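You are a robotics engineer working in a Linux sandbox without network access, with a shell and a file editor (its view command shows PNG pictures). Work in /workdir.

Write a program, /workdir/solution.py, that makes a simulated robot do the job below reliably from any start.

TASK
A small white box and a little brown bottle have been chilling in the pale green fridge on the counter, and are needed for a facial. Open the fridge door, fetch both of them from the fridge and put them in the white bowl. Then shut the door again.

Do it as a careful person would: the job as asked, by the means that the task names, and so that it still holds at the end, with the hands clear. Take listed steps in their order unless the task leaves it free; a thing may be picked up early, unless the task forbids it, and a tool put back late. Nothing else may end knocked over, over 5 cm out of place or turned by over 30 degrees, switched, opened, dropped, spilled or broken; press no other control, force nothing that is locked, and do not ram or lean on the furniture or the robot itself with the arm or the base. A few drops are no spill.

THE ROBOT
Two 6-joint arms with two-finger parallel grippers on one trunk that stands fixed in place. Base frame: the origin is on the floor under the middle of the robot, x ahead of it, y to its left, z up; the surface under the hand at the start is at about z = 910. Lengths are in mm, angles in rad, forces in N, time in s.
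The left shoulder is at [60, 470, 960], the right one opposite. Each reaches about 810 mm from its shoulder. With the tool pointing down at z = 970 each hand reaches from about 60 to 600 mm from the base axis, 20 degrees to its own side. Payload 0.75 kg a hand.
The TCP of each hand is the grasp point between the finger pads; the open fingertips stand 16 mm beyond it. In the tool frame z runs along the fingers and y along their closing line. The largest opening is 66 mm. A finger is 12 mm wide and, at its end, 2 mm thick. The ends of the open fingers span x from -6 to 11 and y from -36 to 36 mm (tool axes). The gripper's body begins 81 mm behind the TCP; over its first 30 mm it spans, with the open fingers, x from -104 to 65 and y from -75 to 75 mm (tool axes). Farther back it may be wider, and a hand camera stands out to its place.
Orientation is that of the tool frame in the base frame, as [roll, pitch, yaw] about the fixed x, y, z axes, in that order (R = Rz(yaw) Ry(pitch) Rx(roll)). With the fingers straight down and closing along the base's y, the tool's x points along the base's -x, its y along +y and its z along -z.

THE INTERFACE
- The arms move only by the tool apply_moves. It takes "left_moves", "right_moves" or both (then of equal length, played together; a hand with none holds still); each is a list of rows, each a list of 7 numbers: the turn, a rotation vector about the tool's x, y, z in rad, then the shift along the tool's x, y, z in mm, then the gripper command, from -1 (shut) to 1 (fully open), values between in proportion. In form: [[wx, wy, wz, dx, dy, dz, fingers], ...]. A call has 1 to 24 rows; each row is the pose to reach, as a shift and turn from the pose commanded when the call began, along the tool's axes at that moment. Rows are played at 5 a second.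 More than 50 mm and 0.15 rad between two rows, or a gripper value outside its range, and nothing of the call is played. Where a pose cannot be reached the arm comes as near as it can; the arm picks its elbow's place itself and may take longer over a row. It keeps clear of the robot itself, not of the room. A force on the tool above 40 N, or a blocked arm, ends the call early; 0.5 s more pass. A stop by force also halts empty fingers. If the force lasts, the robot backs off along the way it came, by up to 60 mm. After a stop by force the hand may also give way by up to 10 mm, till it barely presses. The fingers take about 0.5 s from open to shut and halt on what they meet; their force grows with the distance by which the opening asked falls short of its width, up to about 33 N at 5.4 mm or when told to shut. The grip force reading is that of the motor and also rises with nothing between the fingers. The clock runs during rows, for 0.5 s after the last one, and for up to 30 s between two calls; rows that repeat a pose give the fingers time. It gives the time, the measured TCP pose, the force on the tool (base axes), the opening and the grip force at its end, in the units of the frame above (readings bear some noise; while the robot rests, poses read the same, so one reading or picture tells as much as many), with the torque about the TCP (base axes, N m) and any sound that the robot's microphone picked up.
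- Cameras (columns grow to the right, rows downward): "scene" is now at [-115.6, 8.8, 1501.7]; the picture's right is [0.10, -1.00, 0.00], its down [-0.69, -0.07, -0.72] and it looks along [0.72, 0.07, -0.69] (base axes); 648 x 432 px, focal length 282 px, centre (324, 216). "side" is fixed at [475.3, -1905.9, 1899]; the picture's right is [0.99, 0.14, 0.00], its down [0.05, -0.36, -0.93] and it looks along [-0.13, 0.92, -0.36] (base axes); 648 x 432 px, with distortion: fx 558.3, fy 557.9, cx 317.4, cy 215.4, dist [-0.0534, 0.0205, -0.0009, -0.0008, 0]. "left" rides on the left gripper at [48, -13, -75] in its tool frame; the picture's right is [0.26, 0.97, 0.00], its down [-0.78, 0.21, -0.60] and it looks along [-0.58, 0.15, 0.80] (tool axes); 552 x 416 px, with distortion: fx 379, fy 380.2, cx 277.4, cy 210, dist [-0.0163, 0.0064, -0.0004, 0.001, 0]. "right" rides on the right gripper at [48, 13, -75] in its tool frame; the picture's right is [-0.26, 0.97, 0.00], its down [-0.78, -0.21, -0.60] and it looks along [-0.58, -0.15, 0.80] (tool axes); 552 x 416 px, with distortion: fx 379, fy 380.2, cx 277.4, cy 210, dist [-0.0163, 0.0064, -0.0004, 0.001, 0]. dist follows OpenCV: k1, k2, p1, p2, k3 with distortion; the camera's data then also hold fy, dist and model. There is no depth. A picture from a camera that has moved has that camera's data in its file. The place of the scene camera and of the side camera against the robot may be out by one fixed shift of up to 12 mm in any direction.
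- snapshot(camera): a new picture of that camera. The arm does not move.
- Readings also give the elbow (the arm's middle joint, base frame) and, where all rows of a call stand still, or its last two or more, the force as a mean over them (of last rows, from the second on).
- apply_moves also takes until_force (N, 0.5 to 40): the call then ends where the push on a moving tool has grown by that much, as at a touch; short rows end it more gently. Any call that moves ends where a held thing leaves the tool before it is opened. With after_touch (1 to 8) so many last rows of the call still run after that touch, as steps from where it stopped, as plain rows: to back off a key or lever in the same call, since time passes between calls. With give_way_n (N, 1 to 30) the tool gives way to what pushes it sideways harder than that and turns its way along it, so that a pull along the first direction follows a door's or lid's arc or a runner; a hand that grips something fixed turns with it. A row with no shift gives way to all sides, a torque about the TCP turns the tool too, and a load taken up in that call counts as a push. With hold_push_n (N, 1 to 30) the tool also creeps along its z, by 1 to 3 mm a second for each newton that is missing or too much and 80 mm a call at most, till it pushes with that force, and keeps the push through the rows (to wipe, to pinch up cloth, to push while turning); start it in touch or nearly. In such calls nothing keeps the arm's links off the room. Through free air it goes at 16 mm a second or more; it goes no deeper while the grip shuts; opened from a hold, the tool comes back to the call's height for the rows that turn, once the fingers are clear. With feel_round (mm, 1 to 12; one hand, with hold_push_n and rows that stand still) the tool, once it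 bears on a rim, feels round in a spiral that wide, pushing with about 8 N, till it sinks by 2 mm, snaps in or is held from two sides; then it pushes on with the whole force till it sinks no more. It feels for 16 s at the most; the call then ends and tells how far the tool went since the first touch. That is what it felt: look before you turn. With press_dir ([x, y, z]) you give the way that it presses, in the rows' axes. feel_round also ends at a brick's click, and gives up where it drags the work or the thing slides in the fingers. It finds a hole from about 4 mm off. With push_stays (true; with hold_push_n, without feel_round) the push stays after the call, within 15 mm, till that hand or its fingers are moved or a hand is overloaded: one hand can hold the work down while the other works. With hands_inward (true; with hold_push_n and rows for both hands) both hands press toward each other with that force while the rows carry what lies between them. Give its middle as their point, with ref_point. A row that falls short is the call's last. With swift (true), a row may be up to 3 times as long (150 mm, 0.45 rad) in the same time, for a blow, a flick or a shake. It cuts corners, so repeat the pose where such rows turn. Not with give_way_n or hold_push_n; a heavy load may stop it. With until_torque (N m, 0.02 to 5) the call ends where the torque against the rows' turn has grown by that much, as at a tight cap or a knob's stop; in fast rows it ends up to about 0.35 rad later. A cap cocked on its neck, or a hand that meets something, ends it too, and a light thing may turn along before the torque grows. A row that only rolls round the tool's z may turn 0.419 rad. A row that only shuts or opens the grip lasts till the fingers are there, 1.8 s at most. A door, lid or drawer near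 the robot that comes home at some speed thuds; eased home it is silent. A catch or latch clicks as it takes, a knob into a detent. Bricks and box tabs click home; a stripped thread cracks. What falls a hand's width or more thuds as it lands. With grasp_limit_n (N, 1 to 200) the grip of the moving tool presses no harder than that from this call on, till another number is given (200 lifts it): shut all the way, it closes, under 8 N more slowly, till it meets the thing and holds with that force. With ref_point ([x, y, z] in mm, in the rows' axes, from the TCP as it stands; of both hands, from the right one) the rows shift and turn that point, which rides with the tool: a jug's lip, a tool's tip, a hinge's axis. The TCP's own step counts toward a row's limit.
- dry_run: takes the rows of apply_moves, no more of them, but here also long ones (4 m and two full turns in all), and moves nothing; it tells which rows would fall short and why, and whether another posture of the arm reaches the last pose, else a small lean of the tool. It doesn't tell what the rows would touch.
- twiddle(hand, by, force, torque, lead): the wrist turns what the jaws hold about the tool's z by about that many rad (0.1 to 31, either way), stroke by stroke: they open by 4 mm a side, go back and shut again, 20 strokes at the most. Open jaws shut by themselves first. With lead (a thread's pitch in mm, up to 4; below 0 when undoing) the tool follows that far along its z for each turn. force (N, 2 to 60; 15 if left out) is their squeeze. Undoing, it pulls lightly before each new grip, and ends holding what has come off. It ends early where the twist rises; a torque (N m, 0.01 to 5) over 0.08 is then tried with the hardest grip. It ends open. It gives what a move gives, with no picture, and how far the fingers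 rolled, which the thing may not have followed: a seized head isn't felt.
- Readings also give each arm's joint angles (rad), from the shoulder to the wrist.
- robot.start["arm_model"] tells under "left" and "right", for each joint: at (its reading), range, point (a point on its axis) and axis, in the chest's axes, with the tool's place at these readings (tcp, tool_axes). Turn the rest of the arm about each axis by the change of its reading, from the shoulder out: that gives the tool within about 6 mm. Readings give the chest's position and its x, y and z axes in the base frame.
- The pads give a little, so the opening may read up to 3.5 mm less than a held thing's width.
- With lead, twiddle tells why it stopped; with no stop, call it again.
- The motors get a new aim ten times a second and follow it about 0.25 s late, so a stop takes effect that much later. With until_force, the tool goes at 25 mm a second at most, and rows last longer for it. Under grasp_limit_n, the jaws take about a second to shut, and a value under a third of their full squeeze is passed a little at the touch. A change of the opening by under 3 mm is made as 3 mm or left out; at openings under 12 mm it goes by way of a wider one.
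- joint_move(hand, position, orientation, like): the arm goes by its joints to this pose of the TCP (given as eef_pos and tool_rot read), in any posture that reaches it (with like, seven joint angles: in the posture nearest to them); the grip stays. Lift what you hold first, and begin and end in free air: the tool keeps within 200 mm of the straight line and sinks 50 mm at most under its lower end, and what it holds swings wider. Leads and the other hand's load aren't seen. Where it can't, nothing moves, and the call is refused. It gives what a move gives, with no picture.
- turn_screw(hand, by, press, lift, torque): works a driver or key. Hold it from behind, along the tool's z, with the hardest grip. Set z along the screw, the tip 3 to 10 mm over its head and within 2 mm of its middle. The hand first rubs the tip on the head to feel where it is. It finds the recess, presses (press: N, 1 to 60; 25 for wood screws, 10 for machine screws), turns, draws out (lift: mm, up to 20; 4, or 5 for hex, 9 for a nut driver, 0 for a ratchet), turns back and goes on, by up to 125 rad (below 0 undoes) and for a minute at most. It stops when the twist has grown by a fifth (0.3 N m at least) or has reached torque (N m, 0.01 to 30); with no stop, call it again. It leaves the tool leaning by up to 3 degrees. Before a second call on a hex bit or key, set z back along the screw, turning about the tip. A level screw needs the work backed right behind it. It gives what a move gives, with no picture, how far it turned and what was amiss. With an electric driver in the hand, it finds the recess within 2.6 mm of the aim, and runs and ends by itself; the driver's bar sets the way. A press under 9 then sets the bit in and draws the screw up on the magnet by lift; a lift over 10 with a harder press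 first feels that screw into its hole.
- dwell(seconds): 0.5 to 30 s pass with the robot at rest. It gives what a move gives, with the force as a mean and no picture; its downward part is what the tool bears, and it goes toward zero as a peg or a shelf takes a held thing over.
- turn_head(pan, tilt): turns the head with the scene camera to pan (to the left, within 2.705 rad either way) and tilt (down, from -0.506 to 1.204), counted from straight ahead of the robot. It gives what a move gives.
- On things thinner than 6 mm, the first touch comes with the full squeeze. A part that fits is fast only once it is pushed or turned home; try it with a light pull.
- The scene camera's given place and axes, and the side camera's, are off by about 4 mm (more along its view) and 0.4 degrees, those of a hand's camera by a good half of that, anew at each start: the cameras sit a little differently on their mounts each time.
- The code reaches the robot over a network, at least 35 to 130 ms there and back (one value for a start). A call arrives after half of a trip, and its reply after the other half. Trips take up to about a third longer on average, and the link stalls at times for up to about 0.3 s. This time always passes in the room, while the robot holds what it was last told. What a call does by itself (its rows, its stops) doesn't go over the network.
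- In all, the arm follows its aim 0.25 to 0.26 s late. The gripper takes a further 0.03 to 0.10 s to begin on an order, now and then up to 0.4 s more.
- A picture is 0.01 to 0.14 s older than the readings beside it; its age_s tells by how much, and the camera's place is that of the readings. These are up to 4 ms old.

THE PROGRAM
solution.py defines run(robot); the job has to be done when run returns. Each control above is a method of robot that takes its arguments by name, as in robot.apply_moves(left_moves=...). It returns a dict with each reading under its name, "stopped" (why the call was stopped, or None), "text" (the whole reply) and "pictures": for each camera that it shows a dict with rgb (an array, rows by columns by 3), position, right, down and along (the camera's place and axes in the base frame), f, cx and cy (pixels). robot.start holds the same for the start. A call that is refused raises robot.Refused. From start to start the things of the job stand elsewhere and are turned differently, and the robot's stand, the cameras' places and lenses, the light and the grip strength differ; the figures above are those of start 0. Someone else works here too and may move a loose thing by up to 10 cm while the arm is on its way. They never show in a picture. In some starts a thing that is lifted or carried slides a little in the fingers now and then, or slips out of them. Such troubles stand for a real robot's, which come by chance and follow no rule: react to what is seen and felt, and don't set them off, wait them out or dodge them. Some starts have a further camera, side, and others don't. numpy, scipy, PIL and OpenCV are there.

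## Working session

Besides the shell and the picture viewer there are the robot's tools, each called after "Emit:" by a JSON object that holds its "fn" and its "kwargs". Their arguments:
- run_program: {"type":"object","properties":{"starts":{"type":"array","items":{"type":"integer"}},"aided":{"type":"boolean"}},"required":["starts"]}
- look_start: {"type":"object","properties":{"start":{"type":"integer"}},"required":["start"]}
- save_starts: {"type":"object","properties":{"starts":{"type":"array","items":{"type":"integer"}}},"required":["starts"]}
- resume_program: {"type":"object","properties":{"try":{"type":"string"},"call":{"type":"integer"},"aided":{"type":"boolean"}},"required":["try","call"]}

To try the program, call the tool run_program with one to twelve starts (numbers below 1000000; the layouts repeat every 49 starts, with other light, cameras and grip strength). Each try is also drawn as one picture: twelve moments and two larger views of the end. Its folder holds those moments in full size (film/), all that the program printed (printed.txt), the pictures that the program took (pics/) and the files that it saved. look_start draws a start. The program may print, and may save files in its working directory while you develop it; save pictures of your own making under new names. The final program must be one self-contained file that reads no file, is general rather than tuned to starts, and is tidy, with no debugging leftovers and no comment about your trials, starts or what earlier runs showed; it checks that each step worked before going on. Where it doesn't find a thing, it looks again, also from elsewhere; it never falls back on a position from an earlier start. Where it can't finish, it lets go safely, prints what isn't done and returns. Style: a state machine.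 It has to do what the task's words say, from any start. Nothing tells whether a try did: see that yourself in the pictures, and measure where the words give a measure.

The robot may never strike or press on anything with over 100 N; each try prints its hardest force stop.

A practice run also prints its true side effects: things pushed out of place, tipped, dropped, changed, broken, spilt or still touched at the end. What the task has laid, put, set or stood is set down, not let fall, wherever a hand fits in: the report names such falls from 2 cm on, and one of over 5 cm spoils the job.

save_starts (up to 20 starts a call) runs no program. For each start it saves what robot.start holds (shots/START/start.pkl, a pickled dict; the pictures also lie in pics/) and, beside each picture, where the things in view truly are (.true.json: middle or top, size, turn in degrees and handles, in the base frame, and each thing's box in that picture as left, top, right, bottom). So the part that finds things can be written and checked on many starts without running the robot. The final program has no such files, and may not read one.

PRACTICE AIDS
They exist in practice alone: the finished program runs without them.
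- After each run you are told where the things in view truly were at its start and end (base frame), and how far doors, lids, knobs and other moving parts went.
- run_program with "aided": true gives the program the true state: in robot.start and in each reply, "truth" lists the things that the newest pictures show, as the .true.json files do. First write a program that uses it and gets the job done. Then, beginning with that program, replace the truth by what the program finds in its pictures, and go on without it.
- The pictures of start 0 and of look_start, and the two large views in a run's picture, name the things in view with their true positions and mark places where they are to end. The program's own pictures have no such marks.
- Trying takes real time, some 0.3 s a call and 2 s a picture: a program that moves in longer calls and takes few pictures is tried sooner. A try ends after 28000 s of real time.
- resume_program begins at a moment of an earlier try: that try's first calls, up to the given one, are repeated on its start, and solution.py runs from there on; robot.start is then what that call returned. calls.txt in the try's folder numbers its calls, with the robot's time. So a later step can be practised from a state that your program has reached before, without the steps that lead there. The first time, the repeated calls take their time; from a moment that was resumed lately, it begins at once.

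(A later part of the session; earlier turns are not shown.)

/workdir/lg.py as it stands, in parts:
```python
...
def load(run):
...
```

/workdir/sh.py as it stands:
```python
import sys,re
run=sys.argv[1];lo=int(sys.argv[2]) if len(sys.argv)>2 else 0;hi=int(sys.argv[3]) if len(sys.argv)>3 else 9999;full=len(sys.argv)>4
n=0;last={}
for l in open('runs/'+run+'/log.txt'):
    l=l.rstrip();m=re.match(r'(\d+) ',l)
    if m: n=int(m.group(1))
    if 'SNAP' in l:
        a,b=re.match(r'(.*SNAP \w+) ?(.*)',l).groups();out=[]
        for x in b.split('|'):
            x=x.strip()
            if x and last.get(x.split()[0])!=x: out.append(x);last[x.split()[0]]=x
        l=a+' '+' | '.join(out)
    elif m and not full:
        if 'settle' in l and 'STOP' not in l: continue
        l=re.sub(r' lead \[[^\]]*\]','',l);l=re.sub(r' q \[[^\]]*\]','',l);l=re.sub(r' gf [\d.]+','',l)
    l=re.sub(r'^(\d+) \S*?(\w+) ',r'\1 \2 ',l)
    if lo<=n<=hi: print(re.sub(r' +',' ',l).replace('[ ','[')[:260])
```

Emit:
{"fn": "run_program", "kwargs": {"starts": [0,1,2,3,9,11,13,22], "aided": true}}

```text
start 0: the program ran to its end; ended at 362 s after 303 calls; force stops 0; side effects: none; picture: runs/024_start0/film.png
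truly, at the start (base frame, mm): skincare fridge door middle [463.0, -49.0, 1070.0], turned to 0.0 degrees (shut 0.0, open 115.0); manicure soak bowl middle [364.0, 211.0, 938.0], turned 3.0 degrees; coconut oil bottle middle [430.0, 510.0, 979.0], turned -90.0 degrees; cooling globe middle [400.0, 410.0, 972.0], turned 90.0 degrees; almond oil bottle middle [430.0, 610.0, 979.0], turned -90.0 degrees; cooling globe middle [520.0, 410.0, 972.0], turned 90.0 degrees; teal wax pot middle [400.0, 730.0, 954.0], turned 90.0 degrees; skincare fridge power switch middle [530.0, -189.0, 960.0], turned to -10.0 degrees (shut -10.0, open 10.0); jade roller stone middle [550.0, 295.0, 921.0], turned to 1.6 degrees (shut 0.0, open 360.0); massage oil warmer power switch middle [626.0, 555.0, 945.0], turned to -10.0 degrees (shut -10.0, open 10.0); skincare fridge middle [620.0, -50.0, 1065.0], turned -90.0 degrees; jade roller middle [550.0, 233.0, 918.0], turned 180.0 degrees; massage oil warmer middle [680.0, 550.0, 965.0], turned -90.0 degrees
truly, at the end (base frame, mm): skincare fridge door middle [461.0, -49.0, 1070.0], turned to 0.0 degrees (shut 0.0, open 115.0); lavender oil bottle middle [418.0, 162.0, 957.0], turned -167.0 degrees; manicure soak bowl middle [358.0, 249.0, 938.0], turned 7.0 degrees; eye gel box middle [381.0, 247.0, 966.0], turned 89.0 degrees; coconut oil bottle middle [430.0, 510.0, 979.0], turned -90.0 degrees; cooling globe middle [400.0, 410.0, 972.0], turned 90.0 degrees; almond oil bottle middle [430.0, 610.0, 979.0], turned -90.0 degrees; cooling globe middle [520.0, 410.0, 972.0], turned 90.0 degrees; teal wax pot middle [400.0, 730.0, 954.0], turned 90.0 degrees; jade roller stone middle [550.0, 295.0, 921.0], turned to 1.6 degrees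 (shut 0.0, open 360.0); skincare fridge power switch middle [528.0, -189.0, 960.0], turned to -10.0 degrees (shut -10.0, open 10.0)
truly, parts that move: skincare fridge door turns from 0 (shut) to 115 (open) degrees: 0 at the start, 0 to 96.4 on the way, 0 at the end; skincare fridge power switch turns from -10 (shut) to 10 (open) degrees: -10 at the start, -10 to -10 on the way, -10 at the end; jade roller stone turns from 0 (shut) to 360 (open) degrees: 1.6 at the start, 1.6 to 1.6 on the way, 1.6 at the end; massage oil warmer power switch turns from -10 (shut) to 10 (open) degrees: -10 at the start, -10 to -10 on the way, -10 at the end
place: the bottle slipped out of the fingers
pick: the bottle isn't where it seemed to be
place: I don't see the bottle in the bowl
pick: the bottle isn't where it seemed to be
place: I don't see the bottle in the bowl
pick: the bottle isn't where it seemed to be
place: I don't see the bottle in the bowl
Not done: the bottle is not in the bowl

start 1: the program ran to its end; ended at 206 s after 166 calls; force stops 0; side effects: none; picture: runs/024_start1/film.png
truly, at the start (base frame, mm): skincare fridge door middle [513.0, 1.0, 1070.0], turned to 0.0 degrees (shut 0.0, open 115.0); manicure soak bowl middle [487.0, 298.0, 938.0], turned -177.0 degrees
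truly, at the end (base frame, mm): skincare fridge door middle [508.0, 2.0, 1070.0], turned to 0.0 degrees (shut 0.0, open 115.0); lavender oil bottle middle [499.0, 301.0, 960.0], turned -11.0 degrees; manicure soak bowl middle [487.0, 298.0, 938.0], turned -177.0 degrees; eye gel box middle [469.0, 297.0, 966.0], turned 99.0 degrees; cooling globe middle [450.0, 460.0, 972.0], turned 90.0 degrees; coconut oil bottle middle [480.0, 560.0, 979.0], turned -90.0 degrees; almond oil bottle middle [480.0, 660.0, 979.0], turned -90.0 degrees; cooling globe middle [570.0, 460.0, 972.0], turned 90.0 degrees
truly, parts that move: skincare fridge door turns from 0 (shut) to 115 (open) degrees: 0 at the start, 0 to 97.7 on the way, 0 at the end; jade roller stone turns from 0 (shut) to 360 (open) degrees: 1.6 at the start, 1.6 to 1.6 on the way, 1.6 at the end
lift: the bottle slipped out of the fingers
Both are in the bowl and the door is shut.

start 2: the program ran to its end; ended at 214 s after 165 calls; force stops 0; side effects: none; picture: runs/024_start2/film.png
truly, at the start (base frame, mm): skincare fridge door middle [463.0, -49.0, 1070.0], turned to 0.0 degrees (shut 0.0, open 115.0); manicure soak bowl middle [403.0, 282.0, 938.0], turned -23.0 degrees; coconut oil bottle middle [430.0, 510.0, 979.0], turned -90.0 degrees; cooling globe middle [400.0, 410.0, 972.0], turned 90.0 degrees; almond oil bottle middle [430.0, 610.0, 979.0], turned -90.0 degrees; cooling globe middle [520.0, 410.0, 972.0], turned 90.0 degrees; teal wax pot middle [400.0, 730.0, 954.0], turned 90.0 degrees; jade roller stone middle [550.0, 295.0, 921.0], turned to 1.6 degrees (shut 0.0, open 360.0); skincare fridge middle [620.0, -50.0, 1065.0], turned -90.0 degrees; massage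 oil warmer power switch middle [626.0, 555.0, 945.0], turned to -10.0 degrees (shut -10.0, open 10.0); jade roller middle [550.0, 233.0, 918.0], turned 180.0 degrees; massage oil warmer middle [680.0, 550.0, 965.0], turned -90.0 degrees
truly, at the end (base frame, mm): skincare fridge door middle [462.0, -51.0, 1070.0], turned to 0.0 degrees (shut 0.0, open 115.0); lavender oil bottle middle [428.0, 286.0, 960.0], turned 20.0 degrees; manicure soak bowl middle [403.0, 282.0, 938.0], turned -23.0 degrees; eye gel box middle [390.0, 289.0, 966.0], turned 95.0 degrees; coconut oil bottle middle [430.0, 510.0, 979.0], turned -90.0 degrees; cooling globe middle [400.0, 410.0, 972.0], turned 90.0 degrees; almond oil bottle middle [430.0, 610.0, 979.0], turned -90.0 degrees; cooling globe middle [520.0, 410.0, 972.0], turned 90.0 degrees; teal wax pot middle [400.0, 730.0, 954.0], turned 90.0 degrees; jade roller stone middle [550.0, 295.0, 921.0], turned to 1.6 degrees (shut 0.0, open 360.0)
truly, parts that move: skincare fridge door turns from 0 (shut) to 115 (open) degrees: 0 at the start, 0 to 98.7 on the way, 0 at the end; jade roller stone turns from 0 (shut) to 360 (open) degrees: 1.6 at the start, 1.6 to 1.6 on the way, 1.6 at the end; massage oil warmer power switch turns from -10 (shut) to 10 (open) degrees: -10 at the start, -10 to -10 on the way, -10 at the end
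lift: the bottle slipped out of the fingers
Both are in the bowl and the door is shut.

start 3: the program ran to its end; ended at 207 s after 168 calls; force stops 0; side effects: none; picture: runs/024_start3/film.png
truly, at the start (base frame, mm): skincare fridge door middle [463.0, -49.0, 1070.0], turned to 0.0 degrees (shut 0.0, open 115.0); manicure soak bowl middle [388.0, 195.0, 938.0], turned 4.0 degrees; skincare fridge power switch middle [530.0, -189.0, 960.0], turned to -10.0 degrees (shut -10.0, open 10.0); skincare fridge middle [620.0, -50.0, 1065.0], turned -90.0 degrees; jade roller middle [550.0, 233.0, 918.0], turned 180.0 degrees; cooling globe middle [400.0, 410.0, 972.0], turned 90.0 degrees; jade roller stone middle [550.0, 295.0, 921.0], turned to 1.6 degrees (shut 0.0, open 360.0)
truly, at the end (base frame, mm): skincare fridge door middle [462.0, -47.0, 1070.0], turned to 0.0 degrees (shut 0.0, open 115.0); lavender oil bottle middle [406.0, 186.0, 960.0], turned 74.0 degrees; manicure soak bowl middle [388.0, 195.0, 938.0], turned 4.0 degrees; eye gel box middle [372.0, 200.0, 966.0], turned 74.0 degrees; coconut oil bottle middle [430.0, 510.0, 979.0], turned -90.0 degrees; cooling globe middle [400.0, 410.0, 972.0], turned 90.0 degrees; almond oil bottle middle [430.0, 610.0, 979.0], turned -90.0 degrees; cooling globe middle [520.0, 410.0, 972.0], turned 90.0 degrees; teal wax pot middle [400.0, 730.0, 954.0], turned 90.0 degrees; jade roller stone middle [550.0, 295.0, 921.0], turned to 1.6 degrees (shut 0.0, open 360.0); skincare fridge power switch middle [529.0, -188.0, 960.0], turned to -10.0 degrees (shut -10.0, open 10.0)
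truly, parts that move: skincare fridge door turns from 0 (shut) to 115 (open) degrees: 0 at the start, 0 to 96.8 on the way, 0 at the end; skincare fridge power switch turns from -10 (shut) to 10 (open) degrees: -10 at the start, -10 to -10 on the way, -10 at the end; jade roller stone turns from 0 (shut) to 360 (open) degrees: 1.6 at the start, 1.6 to 1.6 on the way, 1.6 at the end; massage oil warmer power switch turns from -10 (shut) to 10 (open) degrees: -10 at the start, -10 to -10 on the way, -10 at the end
lift: the bottle slipped out of the fingers
Both are in the bowl and the door is shut.

start 9: the program ran to its end; ended at 217 s after 174 calls; force stops 0; side effects: eye gel box was dropped, not set down; eye gel box was let fall 21 cm into its place; picture: runs/024_start9/film.png
truly, at the start (base frame, mm): skincare fridge door middle [513.0, 1.0, 1070.0], turned to 0.0 degrees (shut 0.0, open 115.0); manicure soak bowl middle [367.0, 246.0, 938.0], turned 69.0 degrees; cooling globe middle [450.0, 460.0, 972.0], turned 90.0 degrees; jade roller middle [600.0, 283.0, 918.0], turned 180.0 degrees; jade roller stone middle [600.0, 345.0, 921.0], turned to 1.6 degrees (shut 0.0, open 360.0); skincare fridge middle [670.0, 0.0, 1065.0], turned -90.0 degrees; cooling globe middle [570.0, 460.0, 972.0], turned 90.0 degrees
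truly, at the end (base frame, mm): skincare fridge door middle [366.0, -138.0, 1070.0], turned to 97.8 degrees (shut 0.0, open 115.0); lavender oil bottle middle [400.0, 243.0, 961.0], turned 105.0 degrees; manicure soak bowl middle [367.0, 246.0, 938.0], turned 69.0 degrees; eye gel box middle [366.0, 248.0, 948.0], turned -89.0 degrees; cooling globe middle [450.0, 460.0, 972.0], turned 90.0 degrees; coconut oil bottle middle [480.0, 560.0, 979.0], turned -90.0 degrees; almond oil bottle middle [480.0, 660.0, 979.0], turned -90.0 degrees; cooling globe middle [570.0, 460.0, 972.0], turned 90.0 degrees
truly, parts that move: skincare fridge door turns from 0 (shut) to 115 (open) degrees: 0 at the start, 0 to 97.8 on the way, 97.8 at the end; jade roller stone turns from 0 (shut) to 360 (open) degrees: 1.6 at the start, 1.6 to 1.6 on the way, 1.6 at the end
place: the box slipped out of the fingers
lift: it found no way there; nothing moved
lift: it found no way there; nothing moved
lift: it found no way there; nothing moved
lift: it found no way there; nothing moved
put_back: it found no way there; nothing moved
put_back: it found no way there; nothing moved
put_back: it found no way there; nothing moved
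put_back: it found no way there; nothing moved
Not done: the box is not in the bowl; the door may not be shut

start 11: the program ran to its end; ended at 214 s after 169 calls; force stops 0; side effects: none; picture: runs/024_start11/film.png
truly, at the start (base frame, mm): skincare fridge door middle [463.0, -49.0, 1070.0], turned to 0.0 degrees (shut 0.0, open 115.0); manicure soak bowl middle [343.0, 292.0, 938.0], turned 12.0 degrees; coconut oil bottle middle [430.0, 510.0, 979.0], turned -90.0 degrees; cooling globe middle [400.0, 410.0, 972.0], turned 90.0 degrees; almond oil bottle middle [430.0, 610.0, 979.0], turned -90.0 degrees; cooling globe middle [520.0, 410.0, 972.0], turned 90.0 degrees; teal wax pot middle [400.0, 730.0, 954.0], turned 90.0 degrees; jade roller stone middle [550.0, 295.0, 921.0], turned to 1.6 degrees (shut 0.0, open 360.0); massage oil warmer power switch middle [626.0, 555.0, 945.0], turned to -10.0 degrees (shut -10.0, open 10.0); jade roller middle [550.0, 233.0, 918.0], turned 180.0 degrees; massage oil warmer middle [680.0, 550.0, 965.0], turned -90.0 degrees
truly, at the end (base frame, mm): skincare fridge door middle [462.0, -46.0, 1070.0], turned to 0.0 degrees (shut 0.0, open 115.0); lavender oil bottle middle [357.0, 292.0, 960.0], turned 101.0 degrees; manicure soak bowl middle [343.0, 292.0, 938.0], turned 12.0 degrees; eye gel box middle [291.0, 306.0, 979.0], turned -100.0 degrees; coconut oil bottle middle [430.0, 510.0, 979.0], turned -90.0 degrees; cooling globe middle [400.0, 410.0, 972.0], turned 90.0 degrees; almond oil bottle middle [430.0, 610.0, 979.0], turned -90.0 degrees; cooling globe middle [520.0, 410.0, 972.0], turned 90.0 degrees; teal wax pot middle [400.0, 730.0, 954.0], turned 90.0 degrees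; jade roller stone middle [550.0, 295.0, 921.0], turned to 1.6 degrees (shut 0.0, open 360.0); skincare fridge power switch middle [527.0, -187.0, 960.0], turned to -10.0 degrees (shut -10.0, open 10.0)
truly, parts that move: skincare fridge door turns from 0 (shut) to 115 (open) degrees: 0 at the start, 0 to 95.2 on the way, 0 at the end; jade roller stone turns from 0 (shut) to 360 (open) degrees: 1.6 at the start, 1.6 to 1.6 on the way, 1.6 at the end; massage oil warmer power switch turns from -10 (shut) to 10 (open) degrees: -10 at the start, -10 to -10 on the way, -10 at the end; skincare fridge power switch turns from -10 (shut) to 10 (open) degrees: -10 at the start, -10 to -10 on the way, -10 at the end
lift: the box slipped out of the fingers
Both are in the bowl and the door is shut.

start 13: the program ran to its end; ended at 277 s after 215 calls; force stops 5, the hardest at 40 N; side effects: none; picture: runs/024_start13/film.png
truly, at the start (base frame, mm): skincare fridge door middle [463.0, -49.0, 1070.0], turned to 0.0 degrees (shut 0.0, open 115.0); manicure soak bowl middle [349.0, 223.0, 938.0], turned 117.0 degrees; skincare fridge middle [620.0, -50.0, 1065.0], turned -90.0 degrees; cooling globe middle [400.0, 410.0, 972.0], turned 90.0 degrees; jade roller middle [550.0, 233.0, 918.0], turned 180.0 degrees; jade roller stone middle [550.0, 295.0, 921.0], turned to 1.6 degrees (shut 0.0, open 360.0)
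truly, at the end (base frame, mm): skincare fridge door middle [469.0, -19.0, 1070.0], turned to 10.3 degrees (shut 0.0, open 115.0); lavender oil bottle middle [367.0, 215.0, 961.0], turned 118.0 degrees; manicure soak bowl middle [349.0, 223.0, 938.0], turned 117.0 degrees; eye gel box middle [499.0, 63.0, 928.0], turned -101.0 degrees; coconut oil bottle middle [430.0, 510.0, 979.0], turned -90.0 degrees; cooling globe middle [400.0, 410.0, 972.0], turned 90.0 degrees; almond oil bottle middle [430.0, 610.0, 979.0], turned -90.0 degrees; cooling globe middle [520.0, 410.0, 972.0], turned 90.0 degrees; teal wax pot middle [400.0, 730.0, 954.0], turned 90.0 degrees; jade roller stone middle [550.0, 295.0, 921.0], turned to 1.6 degrees (shut 0.0, open 360.0)
truly, parts that move: skincare fridge door turns from 0 (shut) to 115 (open) degrees: 0 at the start, 0 to 95.9 on the way, 10.3 at the end; jade roller stone turns from 0 (shut) to 360 (open) degrees: 1.6 at the start, 1.6 to 1.6 on the way, 1.6 at the end
lift: the box slipped out of the fingers
pick: the left arm was stopped: stopped in row 5 (left hand): the force on the tool passed its limit at 40 N (the readings are from after the stop); the commanded pose is now the measured one
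pick: the left arm was stopped: stopped in row 6 (left hand): the force on the tool passed its limit at 40 N (the readings are from after the stop); the commanded pose is now the measured one
pick: the left arm was stopped: stopped in row 16 (left hand): the force on the tool passed its limit at 40 N (the readings are from after the stop); the commanded pose is now the measured one
pick: the hand has no room to take the box
pick: the box isn't where it seemed to be
pick: the box isn't where it seemed to be
Not done: the box is not in the bowl

start 22: the program ran to its end; ended at 190 s after 149 calls; force stops 0; side effects: none; picture: runs/024_start22/film.png
truly, at the start (base frame, mm): skincare fridge door middle [463.0, -49.0, 1070.0], turned to 0.0 degrees (shut 0.0, open 115.0); manicure soak bowl middle [308.0, 172.0, 938.0], turned -44.0 degrees; coconut oil bottle middle [430.0, 510.0, 979.0], turned -90.0 degrees; cooling globe middle [400.0, 410.0, 972.0], turned 90.0 degrees; almond oil bottle middle [430.0, 610.0, 979.0], turned -90.0 degrees; skincare fridge power switch middle [530.0, -189.0, 960.0], turned to -10.0 degrees (shut -10.0, open 10.0); cooling globe middle [520.0, 410.0, 972.0], turned 90.0 degrees; teal wax pot middle [400.0, 730.0, 954.0], turned 90.0 degrees; skincare fridge middle [620.0, -50.0, 1065.0], turned -90.0 degrees; jade roller stone middle [550.0, 295.0, 921.0], turned to 1.6 degrees (shut 0.0, open 360.0); massage oil warmer power switch middle [626.0, 555.0, 945.0], turned to -10.0 degrees (shut -10.0, open 10.0); jade roller middle [550.0, 233.0, 918.0], turned 180.0 degrees; massage oil warmer middle [680.0, 550.0, 965.0], turned -90.0 degrees
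truly, at the end (base frame, mm): skincare fridge door middle [462.0, -52.0, 1070.0], turned to 0.0 degrees (shut 0.0, open 115.0); lavender oil bottle middle [325.0, 166.0, 960.0], turned 80.0 degrees; manicure soak bowl middle [308.0, 172.0, 938.0], turned -44.0 degrees; eye gel box middle [293.0, 179.0, 966.0], turned 67.0 degrees; coconut oil bottle middle [430.0, 510.0, 979.0], turned -90.0 degrees; cooling globe middle [400.0, 410.0, 972.0], turned 90.0 degrees; almond oil bottle middle [430.0, 610.0, 979.0], turned -90.0 degrees; cooling globe middle [520.0, 410.0, 972.0], turned 90.0 degrees; teal wax pot middle [400.0, 730.0, 954.0], turned 90.0 degrees; jade roller stone middle [550.0, 295.0, 921.0], turned to 1.6 degrees (shut 0.0, open 360.0)
truly, parts that move: skincare fridge door turns from 0 (shut) to 115 (open) degrees: 0 at the start, 0 to 96.4 on the way, 0 at the end; skincare fridge power switch turns from -10 (shut) to 10 (open) degrees: -10 at the start, -10 to -10 on the way, -10 at the end; jade roller stone turns from 0 (shut) to 360 (open) degrees: 1.6 at the start, 1.6 to 1.6 on the way, 1.6 at the end; massage oil warmer power switch turns from -10 (shut) to 10 (open) degrees: -10 at the start, -10 to -10 on the way, -10 at the end
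lift: the box slipped out of the fingers
Both are in the bowl and the door is shut.
```

```bash
cd /workdir && grep -n "INJECT\|==" runs/024_start0/log.txt | head -30 | tr '\n' ' '; echo; python3 sh.py 024_start0 62 150 | grep -v "travel\|withdraw" | cut -c1-200
```

```text
1:== survey 15:== clear_way 17:== open_door 77:== find_item 85:== pick 101:== lift 105:== place 107:   INJECT drop bottle (5, 0.4) 115:== find_item 124:== search 138:== pick 146:== find_item 156:== search 170:== pick 188:== lift 192:== place 224:== find_item 233:== search 247:== pick 255:== find_item 265:== search 279:== pick 295:== lift 299:== place 331:== find_item 340:== search 354:== pick 362:== find_item 372:== search 386:== pick 
62 grip l t79 at [497.2 -17.5 1034.9] err [1.2 -1.7 0.5] F [-6.7 9.9 -0.5] w 11.7
== lift
63 carry l t80 at [496.3 -16.2 1052.6] err [2.7 -1.1 -11.8] F [-8.7 16.3 -8.3] w 11.7
64 carry l t81 at [481.8 -15.8 1055.1] err [6.1 -5.6 -21.3] F [16.2 -23.9 3.2] w 11.7
65 carry l t83 at [420.1 -0.2 1088.7] err [5.3 -7. -15.7] F [10.3 -21. 3. ] w 11.7
== place
66 carry l t84 at [418.8 3.6 1057.4] err [4. -3.2 -10.8] F [8.1 -18.4 3.6] w 11.7
 INJECT drop bottle (5, 0.4)
67 carry l t85 at [361.3 86.7 1061.6] err [3.9 -4.6 -6.6] F [6.4 -15.6 3.1] w 11.7
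68 grip l t86 at [360.2 88. 1062.6] err [2.8 -3.3 -5.6] F [3.5 -15.4 2.8] w 60.5
69 grip l t87 at [360.1 88.1 1062.6] err [2.7 -3.2 -5.6] F [4.5 -13.7 2.5] w 60.5
70 carry l t88 at [325. 95. 1090.5] err [4.2 -6.4 -2.7] F [6.1 -15.1 2.4] w 60.5
71 grip l t92 at [323.4 96.3 1090.9] err [2.6 -5.1 -2.3] F [6. -10. -0.3] w 0.0
72 carry l t93 at [273.1 212.8 1073.4] err [1.7 -5.2 5.2] F [4.9 -11.1 2.7] w 0.0
!! place: the bottle slipped out of the fingers
== find_item
73 grip l t94 at [271.8 214.8 1072.2] err [0.4 -3.2 4. ] F [4. -7.6 1.6] w 45.6
76 overview SNAP scene bottle [362, 101, 957] 92.0
 see_bowl [377. 219.3 910. ] q1.00 s0.70
 see_cabinet [631.5 -44.5 910. ] -0.4 q0.85 s0.54
 see_in_fridge bottle [612.2 51.7 1004.5] s0.16
 see_in_fridge box [511.4 -64.6 1010.5] s0.54
== search
77 sight_bowl l t99 at [312.2 210.8 1084.8] err [-1.5 2.6 3.6] F [-1.7 -2.5 6.7] w 65.6
78 overview SNAP scene 
 see_bowl [376.4 217.8 910. ] q1.00 s0.59
79 look SNAP left 
 spot_bowl [-18.5 -23.2 11.5] [4.5 -2.8 -0. ] q1.00
 marks bottle 0
82 overview SNAP scene 
 see_anywhere bottle False True 576 [400. 112. 924.5] [1. 0.3 0. ] s0.55 q0.86
 see_anywhere bottle False False 517 [376. 108. 956.5] [0. 0. 1.] s0.55 q0.89
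 see_anywhere bottle True True 803 [691.9 11.1 972.5] [0.5 0.9 0. ] s0.09 q0.40
 see_anywhere bottle True False 603 [636.1 35.5 1004.5] [0. 0. 1.] s0.03 q0.22
== pick
 plan bottle merit -9.1 5 30.0 room -6 stretch 587
83 pick l t106 at [403.8 154.9 1048. ] err [-48.1 45.4 21.8] F [-28.1 18.2 -14.2] w 65.6
86 look SNAP left 
 item [-49.5 -20.6 17.6] [-3. 8.1 9.1] q0.35
!! pick: the bottle isn't where it seemed to be
== find_item
87 grip l t111 at [406.9 152.5 1037.9] err [-45. 43. 11.7] F [0.9 -0.6 4.1] w 65.6
90 joint_move l t115 at [280.8 297.3 1199.5] err [-71.6 59.1 19.5] F [2.8 -9.4 9.1] w 65.6
91 overview SNAP scene 
 see_bowl [377.1 219.3 910. ] q1.00 s0.70
 see_cabinet [631.5 -44.7 910. ] -0.5 q0.86 s0.54
 see_in_fridge bottle [612.4 51.5 1004.5] s0.15
 see_in_fridge box [511.3 -64.6 1010.5] s0.54
== search
92 sight_bowl l t117 at [314.2 207.3 1084.9] err [-0.5 0.8 3.4] F [-2.5 -2.2 7.1] w 65.6
93 overview SNAP scene 
 see_bowl [376.3 217.9 910. ] q1.00 s0.57
94 look SNAP left 
 spot_bowl [-18.6 -23. 11.3] [4.4 -2.8 0. ] q1.00
 marks bottle 0
97 overview SNAP scene 
 see_anywhere bottle False True 283 [444. 112. 924.5] [-1. 0.3 0. ] s0.25 q0.61
 see_anywhere bottle False False 519 [376. 108. 956.5] [0. 0. 1.] s0.55 q0.92
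 see_anywhere bottle True True 815 [684. 10.9 972.5] [0.7 0.7 0. ] s0.09 q0.34
 see_anywhere bottle True False 611 [636.2 35.3 1004.5] [0. 0. 1.] s0.03 q0.17
== pick
 plan bottle merit 14.8 -105 60.0 room 17 stretch 470
99 joint_move l t125 at [339.7 240. 1158.7] err [59.7 -60. -41.3] F [-12.4 4.1 -12.6] w 65.6
100 pick l t127 at [367.9 141.6 1073.9] err [0.1 0.5 1.8] F [3.8 -0.6 7.6] w 65.6
101 look SNAP left 
 item [-9.2 -13. -4.8] [1.4 -6.1 -0. ] q0.68
102 pick l t129 at [372.9 120.9 1019.3] err [1.3 1.3 2.2] F [3.3 -2.1 6.5] w 65.6
104 look SNAP left 
 item [-12.6 -13.1 -1.7] [1. -6.3 0. ] q0.65
105 pick l t131 at [364.5 106.5 993.3] err [0.2 1.3 -0.8] F [4.2 -1.8 6.6] w 45.6
106 look SNAP left 
 item [-13.3 -14.1 0.4] [0.3 -6.1 0.1] q0.67
107 pick l t133 at [360.4 94.9 974.1] err [-0. 2.6 -0.6] F [2.5 0. 6.8] w 45.6
110 grip l t138 at [359.5 90.7 973.1] err [-0.9 -1.6 -1.6] F [0.3 0.7 3.3] w 11.2
== lift
111 carry l t139 at [359.7 91. 990.3] err [-1.1 -2.8 -14.4] F [-6.3 2.5 -8.6] w 11.2
112 carry l t140 at [362.7 99.5 997. ] err [-1. -4.9 -19.7] F [-1.8 0. -10.4] w 11.2
113 carry l t141 at [372.9 135.1 1026.8] err [-0.5 -5.5 -17.9] F [-2.5 -1. -9.8] w 11.2
== place
114 carry l t142 at [372.8 135.9 1050.3] err [-0.6 -4.7 -18. ] F [-1. 0.9 -9.7] w 11.2
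115 carry l t144 at [317.7 180.2 1061.8] err [45. -35.2 -6.5] F [11.1 -9.6 5.2] w 11.2
116 overview SNAP scene bowl [365, 229, 938] 7.0 | bottle [312, 193, 1040] 138.0 4
 see_bowl [376.9 237.5 910. ] q1.00 s0.61
117 look SNAP left 
 held [-1.7 -0. -8.1] [0. 0.8 3.1] q0.46
 spot_bowl [-18.6 -23. 11.3] [-7.1 -0.3 -0. ] q0.26
118 carry l t147 at [397.6 114.6 1065. ] err [16.9 -97. -4. ] F [-11.5 12.2 -9.5] w 11.2
119 overview SNAP scene bottle [393, 127, 1044] 139.0 3
 see_bowl [377.5 237.6 910. ] q1.00 s0.68
120 look SNAP left 
 held [-1. -0. -7.5] [-0.3 -0.2 2.1] q0.41
 spot_bowl [-18.6 -23. 11.3] [-4.3 -1.9 -0.1] q0.20
121 carry l t150 at [403.4 110.9 1013.7] err [18.1 -101.2 2.6] F [3.6 -1.1 6.8] w 11.2
124 carry l t153 at [404.8 123.3 997.3] err [16.6 -88.2 11.2] F [3.1 -4.7 6.4] w 11.2
125 grip l t154 at [404.9 123.5 996.9] err [16.7 -88. 10.8] F [1.7 0. 4.6] w 27.4
126 place l t156 at [393.7 134.6 1034.8] err [22.7 -80.3 -6.6] F [-0.1 0. -9.7] w 27.4
127 sight_bowl l t158 at [355.8 173.6 1085.3] err [41.1 -49.8 4. ] F [9.4 -9.2 3.4] w 66.0
128 overview SNAP scene bottle [386, 138, 957] 149.0
 see_bowl [376.7 237.5 910. ] q1.00 s0.60
129 look SNAP left 
 spot_bowl [-18.6 -23. 11.3] [-7.9 -4.6 -0.3] q0.51
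130 sight_bowl l t160 at [338.2 194.2 1120.2] err [48.8 -33.9 -1.1] F [-0.2 -1.5 -10.1] w 66.0
131 overview SNAP scene 
 see_bowl [377.3 237.4 910. ] q0.96 s0.65
132 look SNAP left 
 spot_bowl [-18.2 15.8 8.4] [-7.4 -6.7 -0.4] q0.74
 marks bottle 0
!! place: I don't see the bottle in the bowl
== find_item
133 grip l t161 at [338.7 194.8 1121.2] err [49.3 -33.3 -0.1] F [-0.1 -4. -8.6] w 66.0
135 joint_move l t167 at [279.3 300.3 1198.5] err [69.9 56.4 24.2] F [2.1 6.6 -7.8] w 66.0
136 overview SNAP scene 
 see_bowl [378.1 237.9 910. ] q1.00 s0.70
 see_cabinet [631.4 -44.8 910. ] -0.5 q0.86 s0.54
 see_in_fridge bottle [612.3 51.4 1004.5] s0.15
 see_in_fridge box [511.3 -64.7 1010.5] s0.54
== search
137 sight_bowl l t169 at [314.2 261.9 1082.3] err [-1.5 -0.5 3.9] F [-2.9 -2. 7.1] w 66.0
138 overview SNAP scene 
 see_bowl [378.1 236.6 910. ] q0.97 s0.64
139 look SNAP left 
 spot_bowl [-20.2 -22.2 12.6] [4.6 -2.3 -0. ] q1.00
 marks bottle 0
142 overview SNAP scene 
 see_anywhere bottle False True 896 [428. 152. 924.5] [1. 0.3 0. ] s0.53 q0.92
 see_anywhere bottle False False 797 [400. 144. 956.5] [0. 0. 1.] s0.53 q0.94
 see_anywhere bottle True True 793 [683.9 10.8 972.5] [0.7 0.7 0. ] s0.10 q0.38
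 see_anywhere bottle True False 591 [640.1 27.2 1004.5] [0. 0. 1.] s0.03 q0.30
== pick
 plan bottle merit 0.5 0 40.0 room 1 stretch 594
143 pick l t176 at [435. 203.7 1032.6] err [-64.7 43.1 27.2] F [-29.5 13.9 -11.2] w 66.0
146 look SNAP left 
 item [-49.4 -18.3 27.3] [-3.9 -8.1 7.5] q0.32
!! pick: the bottle isn't where it seemed to be
== find_item
147 grip l t180 at [438.9 200.5 1020.5] err [-60.8 39.9 15.1] F [-12.8 6.6 -1.4] w 66.0
150 joint_move l t185 at [280.6 297.4 1199.2] err [-91.3 38.9 19.2] F [1.4 -8.9 9.4] w 66.0
```

View /workdir/runs/024_start0/film.png

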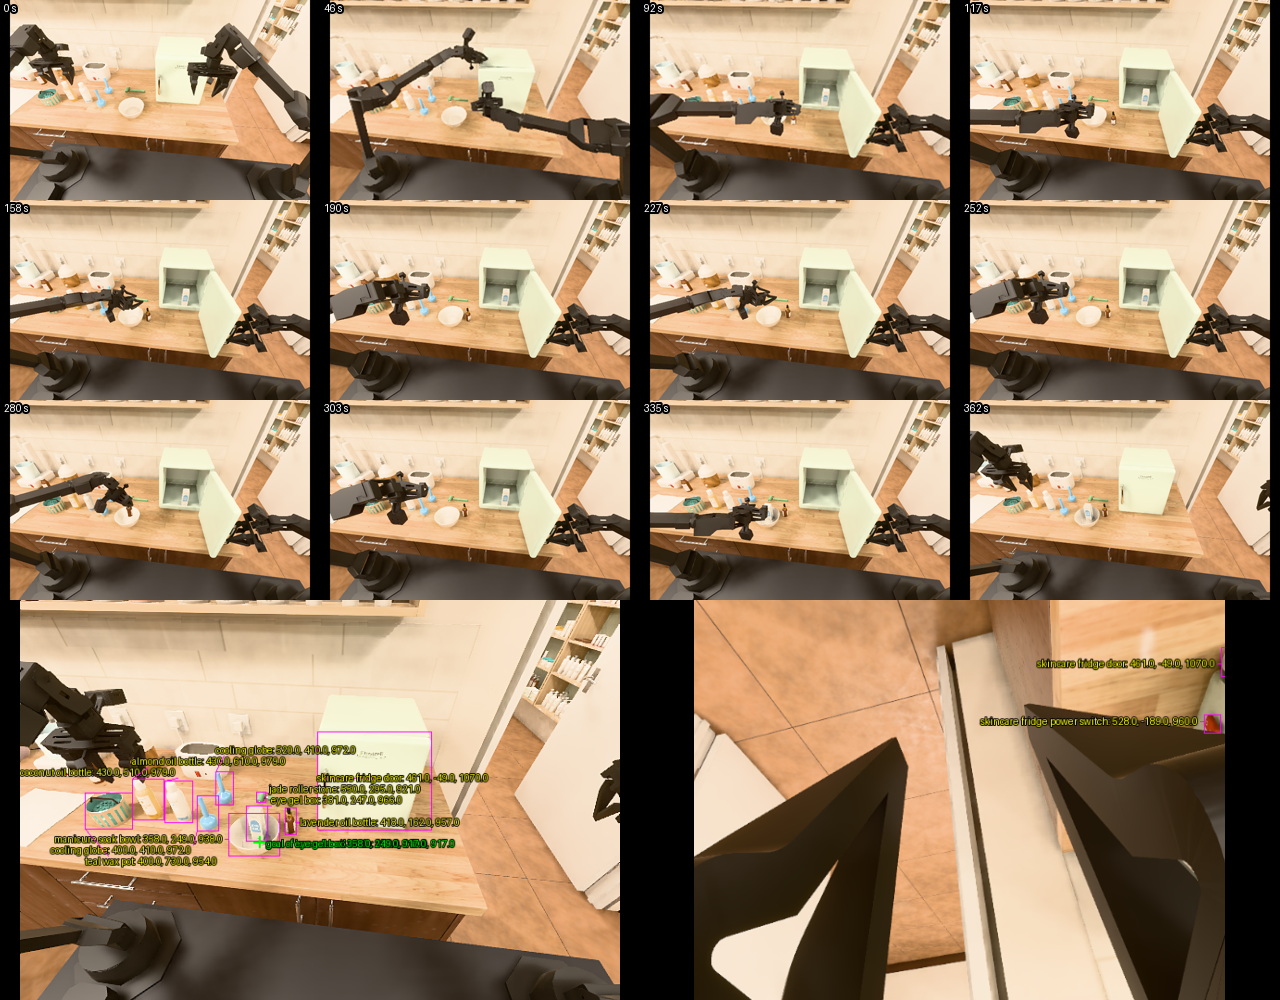

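```bash
cd /workdir && python3 sh.py 024_start0 80 125 full | grep " l t" | sed 's/lead \[[^]]*\]//; s/F \[[^]]*\]//; s/gf [0-9.]*//' | cut -c1-260; python3 - <<'EOF'
import pickle
s=pickle.load(open('shots/0/start.pkl','rb'))
for j in s['arm_model']['left']['joints'] if isinstance(s['arm_model']['left'],dict) and 'joints' in s['arm_model']['left'] else s['arm_model']['left']: print(j)
EOF
```

```text
80 withdraw l t101 at [235.9 225.5 1133.5] err [1.6 -1.5 -6.5]   w 65.6  q [1.57, -0.5, 0.0, 2.18, -1.14, 1.33, -1.6]
81 travel l t102 at [277.1 295.7 1194.3] err [-2.9 -4.3 -5.7]   w 65.6  q [1.3, -0.63, 0.0, 2.0, -0.97, 1.37, -1.95]
83 pick l t106 at [403.8 154.9 1048. ] err [-48.1 45.4 21.8]   w 65.6  q [0.61, 0.72, 0.0, 0.58, 0.38, 2.18, -2.09]
84 settle l t107 at [407.1 152.6 1039.2] err [-44.8 43.1 13. ]   w 65.6  q [0.61, 0.74, 0.0, 0.58, 0.37, 2.16, -2.1]
85 settle l t108 at [407.1 152.5 1038.9] err [-44.8 43. 12.7]   w 65.6  q [0.61, 0.74, 0.0, 0.58, 0.37, 2.16, -2.1]
87 grip l t111 at [406.9 152.5 1037.9] err [-45. 43. 11.7]   w 65.6  q [0.61, 0.74, 0.0, 0.59, 0.37, 2.16, -2.1]
88 withdraw l t112 at [406.3 166.4 1046.5] err [-90.8 51.8 -93.5]   w 65.6  q [0.59, 0.71, 0.0, 0.61, 0.37, 2.19, -2.11]
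89 withdraw l t113 at [396.3 177.7 1064.9] err [43.9 -60.5 -115.1]   w 65.6  q [0.58, 0.64, 0.0, 0.68, 0.37, 2.19, -2.11]
90 joint_move l t115 at [280.8 297.3 1199.5] err [-71.6 59.1 19.5]   w 65.6  q [1.27, -0.62, 0.0, 1.98, -0.95, 1.37, -1.97]
92 sight_bowl l t117 at [314.2 207.3 1084.9] err [-0.5 0.8 3.4]   w 65.6  q [1.23, -0.36, 0.0, 2.24, -1.25, 0.94, -1.5]
95 withdraw l t119 at [236.5 222.6 1133. ] err [1.1 -2.7 -7. ]   w 65.6  q [1.57, -0.49, 0.0, 2.18, -1.14, 1.32, -1.59]
96 travel l t120 at [279.9 293.4 1195.4] err [-0.1 -6.6 -4.6]   w 65.6  q [1.28, -0.62, 0.0, 1.99, -0.96, 1.36, -1.96]
98 travel l t122 at [280.1 295.1 1196.6] err [0.1 -4.9 -3.4]   w 65.6  q [1.28, -0.62, 0.0, 1.99, -0.96, 1.36, -1.96]
99 joint_move l t125 at [339.7 240. 1158.7] err [59.7 -60. -41.3]   w 65.6  q [0.42, -0.05, 0.0, 1.39, 0.52, 1.71, 1.82]
100 pick l t127 at [367.9 141.6 1073.9] err [0.1 0.5 1.8]   w 65.6  q [0.61, 0.16, 0.0, 1.4, 0.49, 1.41, 1.88]
102 pick l t129 at [372.9 120.9 1019.3] err [1.3 1.3 2.2]   w 65.6  q [0.64, 0.23, 0.0, 1.49, 0.5, 1.26, 1.84]
103 settle l t130 at [371.6 120.5 1015.9] err [-0. 0.9 -1.2]   w 65.6  q [0.65, 0.23, 0.0, 1.5, 0.5, 1.25, 1.84]
105 pick l t131 at [364.5 106.5 993.3] err [0.2 1.3 -0.8]   w 45.6  q [0.68, 0.26, 0.0, 1.54, 0.51, 1.18, 1.83]
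107 pick l t133 at [360.4 94.9 974.1] err [-0. 2.6 -0.6]   w 45.6  q [0.71, 0.29, 0.0, 1.56, 0.52, 1.11, 1.83]
108 settle l t134 at [358.7 93.3 971.5] err [-1.7 1. -3.2]   w 45.6  q [0.72, 0.29, 0.0, 1.56, 0.52, 1.11, 1.83]
109 settle l t135 at [360.2 91.7 972.5] err [-0.2 -0.6 -2.2]   w 45.6  q [0.72, 0.3, 0.0, 1.55, 0.52, 1.11, 1.84]
110 grip l t138 at [359.5 90.7 973.1] err [-0.9 -1.6 -1.6]   w 11.2  q [0.72, 0.3, 0.0, 1.55, 0.52, 1.12, 1.84]
111 carry l t139 at [359.7 91. 990.3] err [-1.1 -2.8 -14.4]   w 11.2  q [0.72, 0.3, 0.0, 1.49, 0.5, 1.19, 1.88]
112 carry l t140 at [362.7 99.5 997. ] err [-1. -4.9 -19.7]   w 11.2  q [0.7, 0.29, 0.0, 1.48, 0.5, 1.23, 1.88]
113 carry l t141 at [372.9 135.1 1026.8] err [-0.5 -5.5 -17.9]   w 11.2  q [0.62, 0.22, 0.0, 1.47, 0.5, 1.33, 1.84]
114 carry l t142 at [372.8 135.9 1050.3] err [-0.6 -4.7 -18. ]   w 11.2  q [0.61, 0.22, 0.0, 1.4, 0.49, 1.4, 1.88]
115 carry l t144 at [317.7 180.2 1061.8] err [45. -35.2 -6.5]   w 11.2  q [0.82, -0.21, 0.0, 1.87, 0.04, 1.0, 3.05]
118 carry l t147 at [397.6 114.6 1065. ] err [16.9 -97. -4. ]   w 11.2  q [0.8, 0.11, 0.0, 1.51, 0.04, 1.01, 3.04]
121 carry l t150 at [403.4 110.9 1013.7] err [18.1 -101.2 2.6]   w 11.2  q [0.79, 0.15, 0.0, 1.62, 0.04, 0.85, 3.04]
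122 settle l t150 at [403.2 124.5 995.4] err [17.9 -87.6 -15.7]   w 11.2  q [0.77, 0.15, 0.0, 1.67, 0.06, 0.84, 3.03]
123 settle l t152 at [401.1 126.2 1001.1] err [15.8 -85.9 -10. ]   w 11.2  q [0.77, 0.14, 0.0, 1.66, 0.06, 0.86, 3.03]
124 carry l t153 at [404.8 123.3 997.3] err [16.6 -88.2 11.2]   w 11.2  q [0.77, 0.14, 0.0, 1.69, 0.06, 0.8, 3.03]
125 grip l t154 at [404.9 123.5 996.9] err [16.7 -88. 10.8]   w 27.4  q [0.77, 0.14, 0.0, 1.69, 0.06, 0.8, 3.03]
at
range
point
axis
slides
tcp
tool_axes
```

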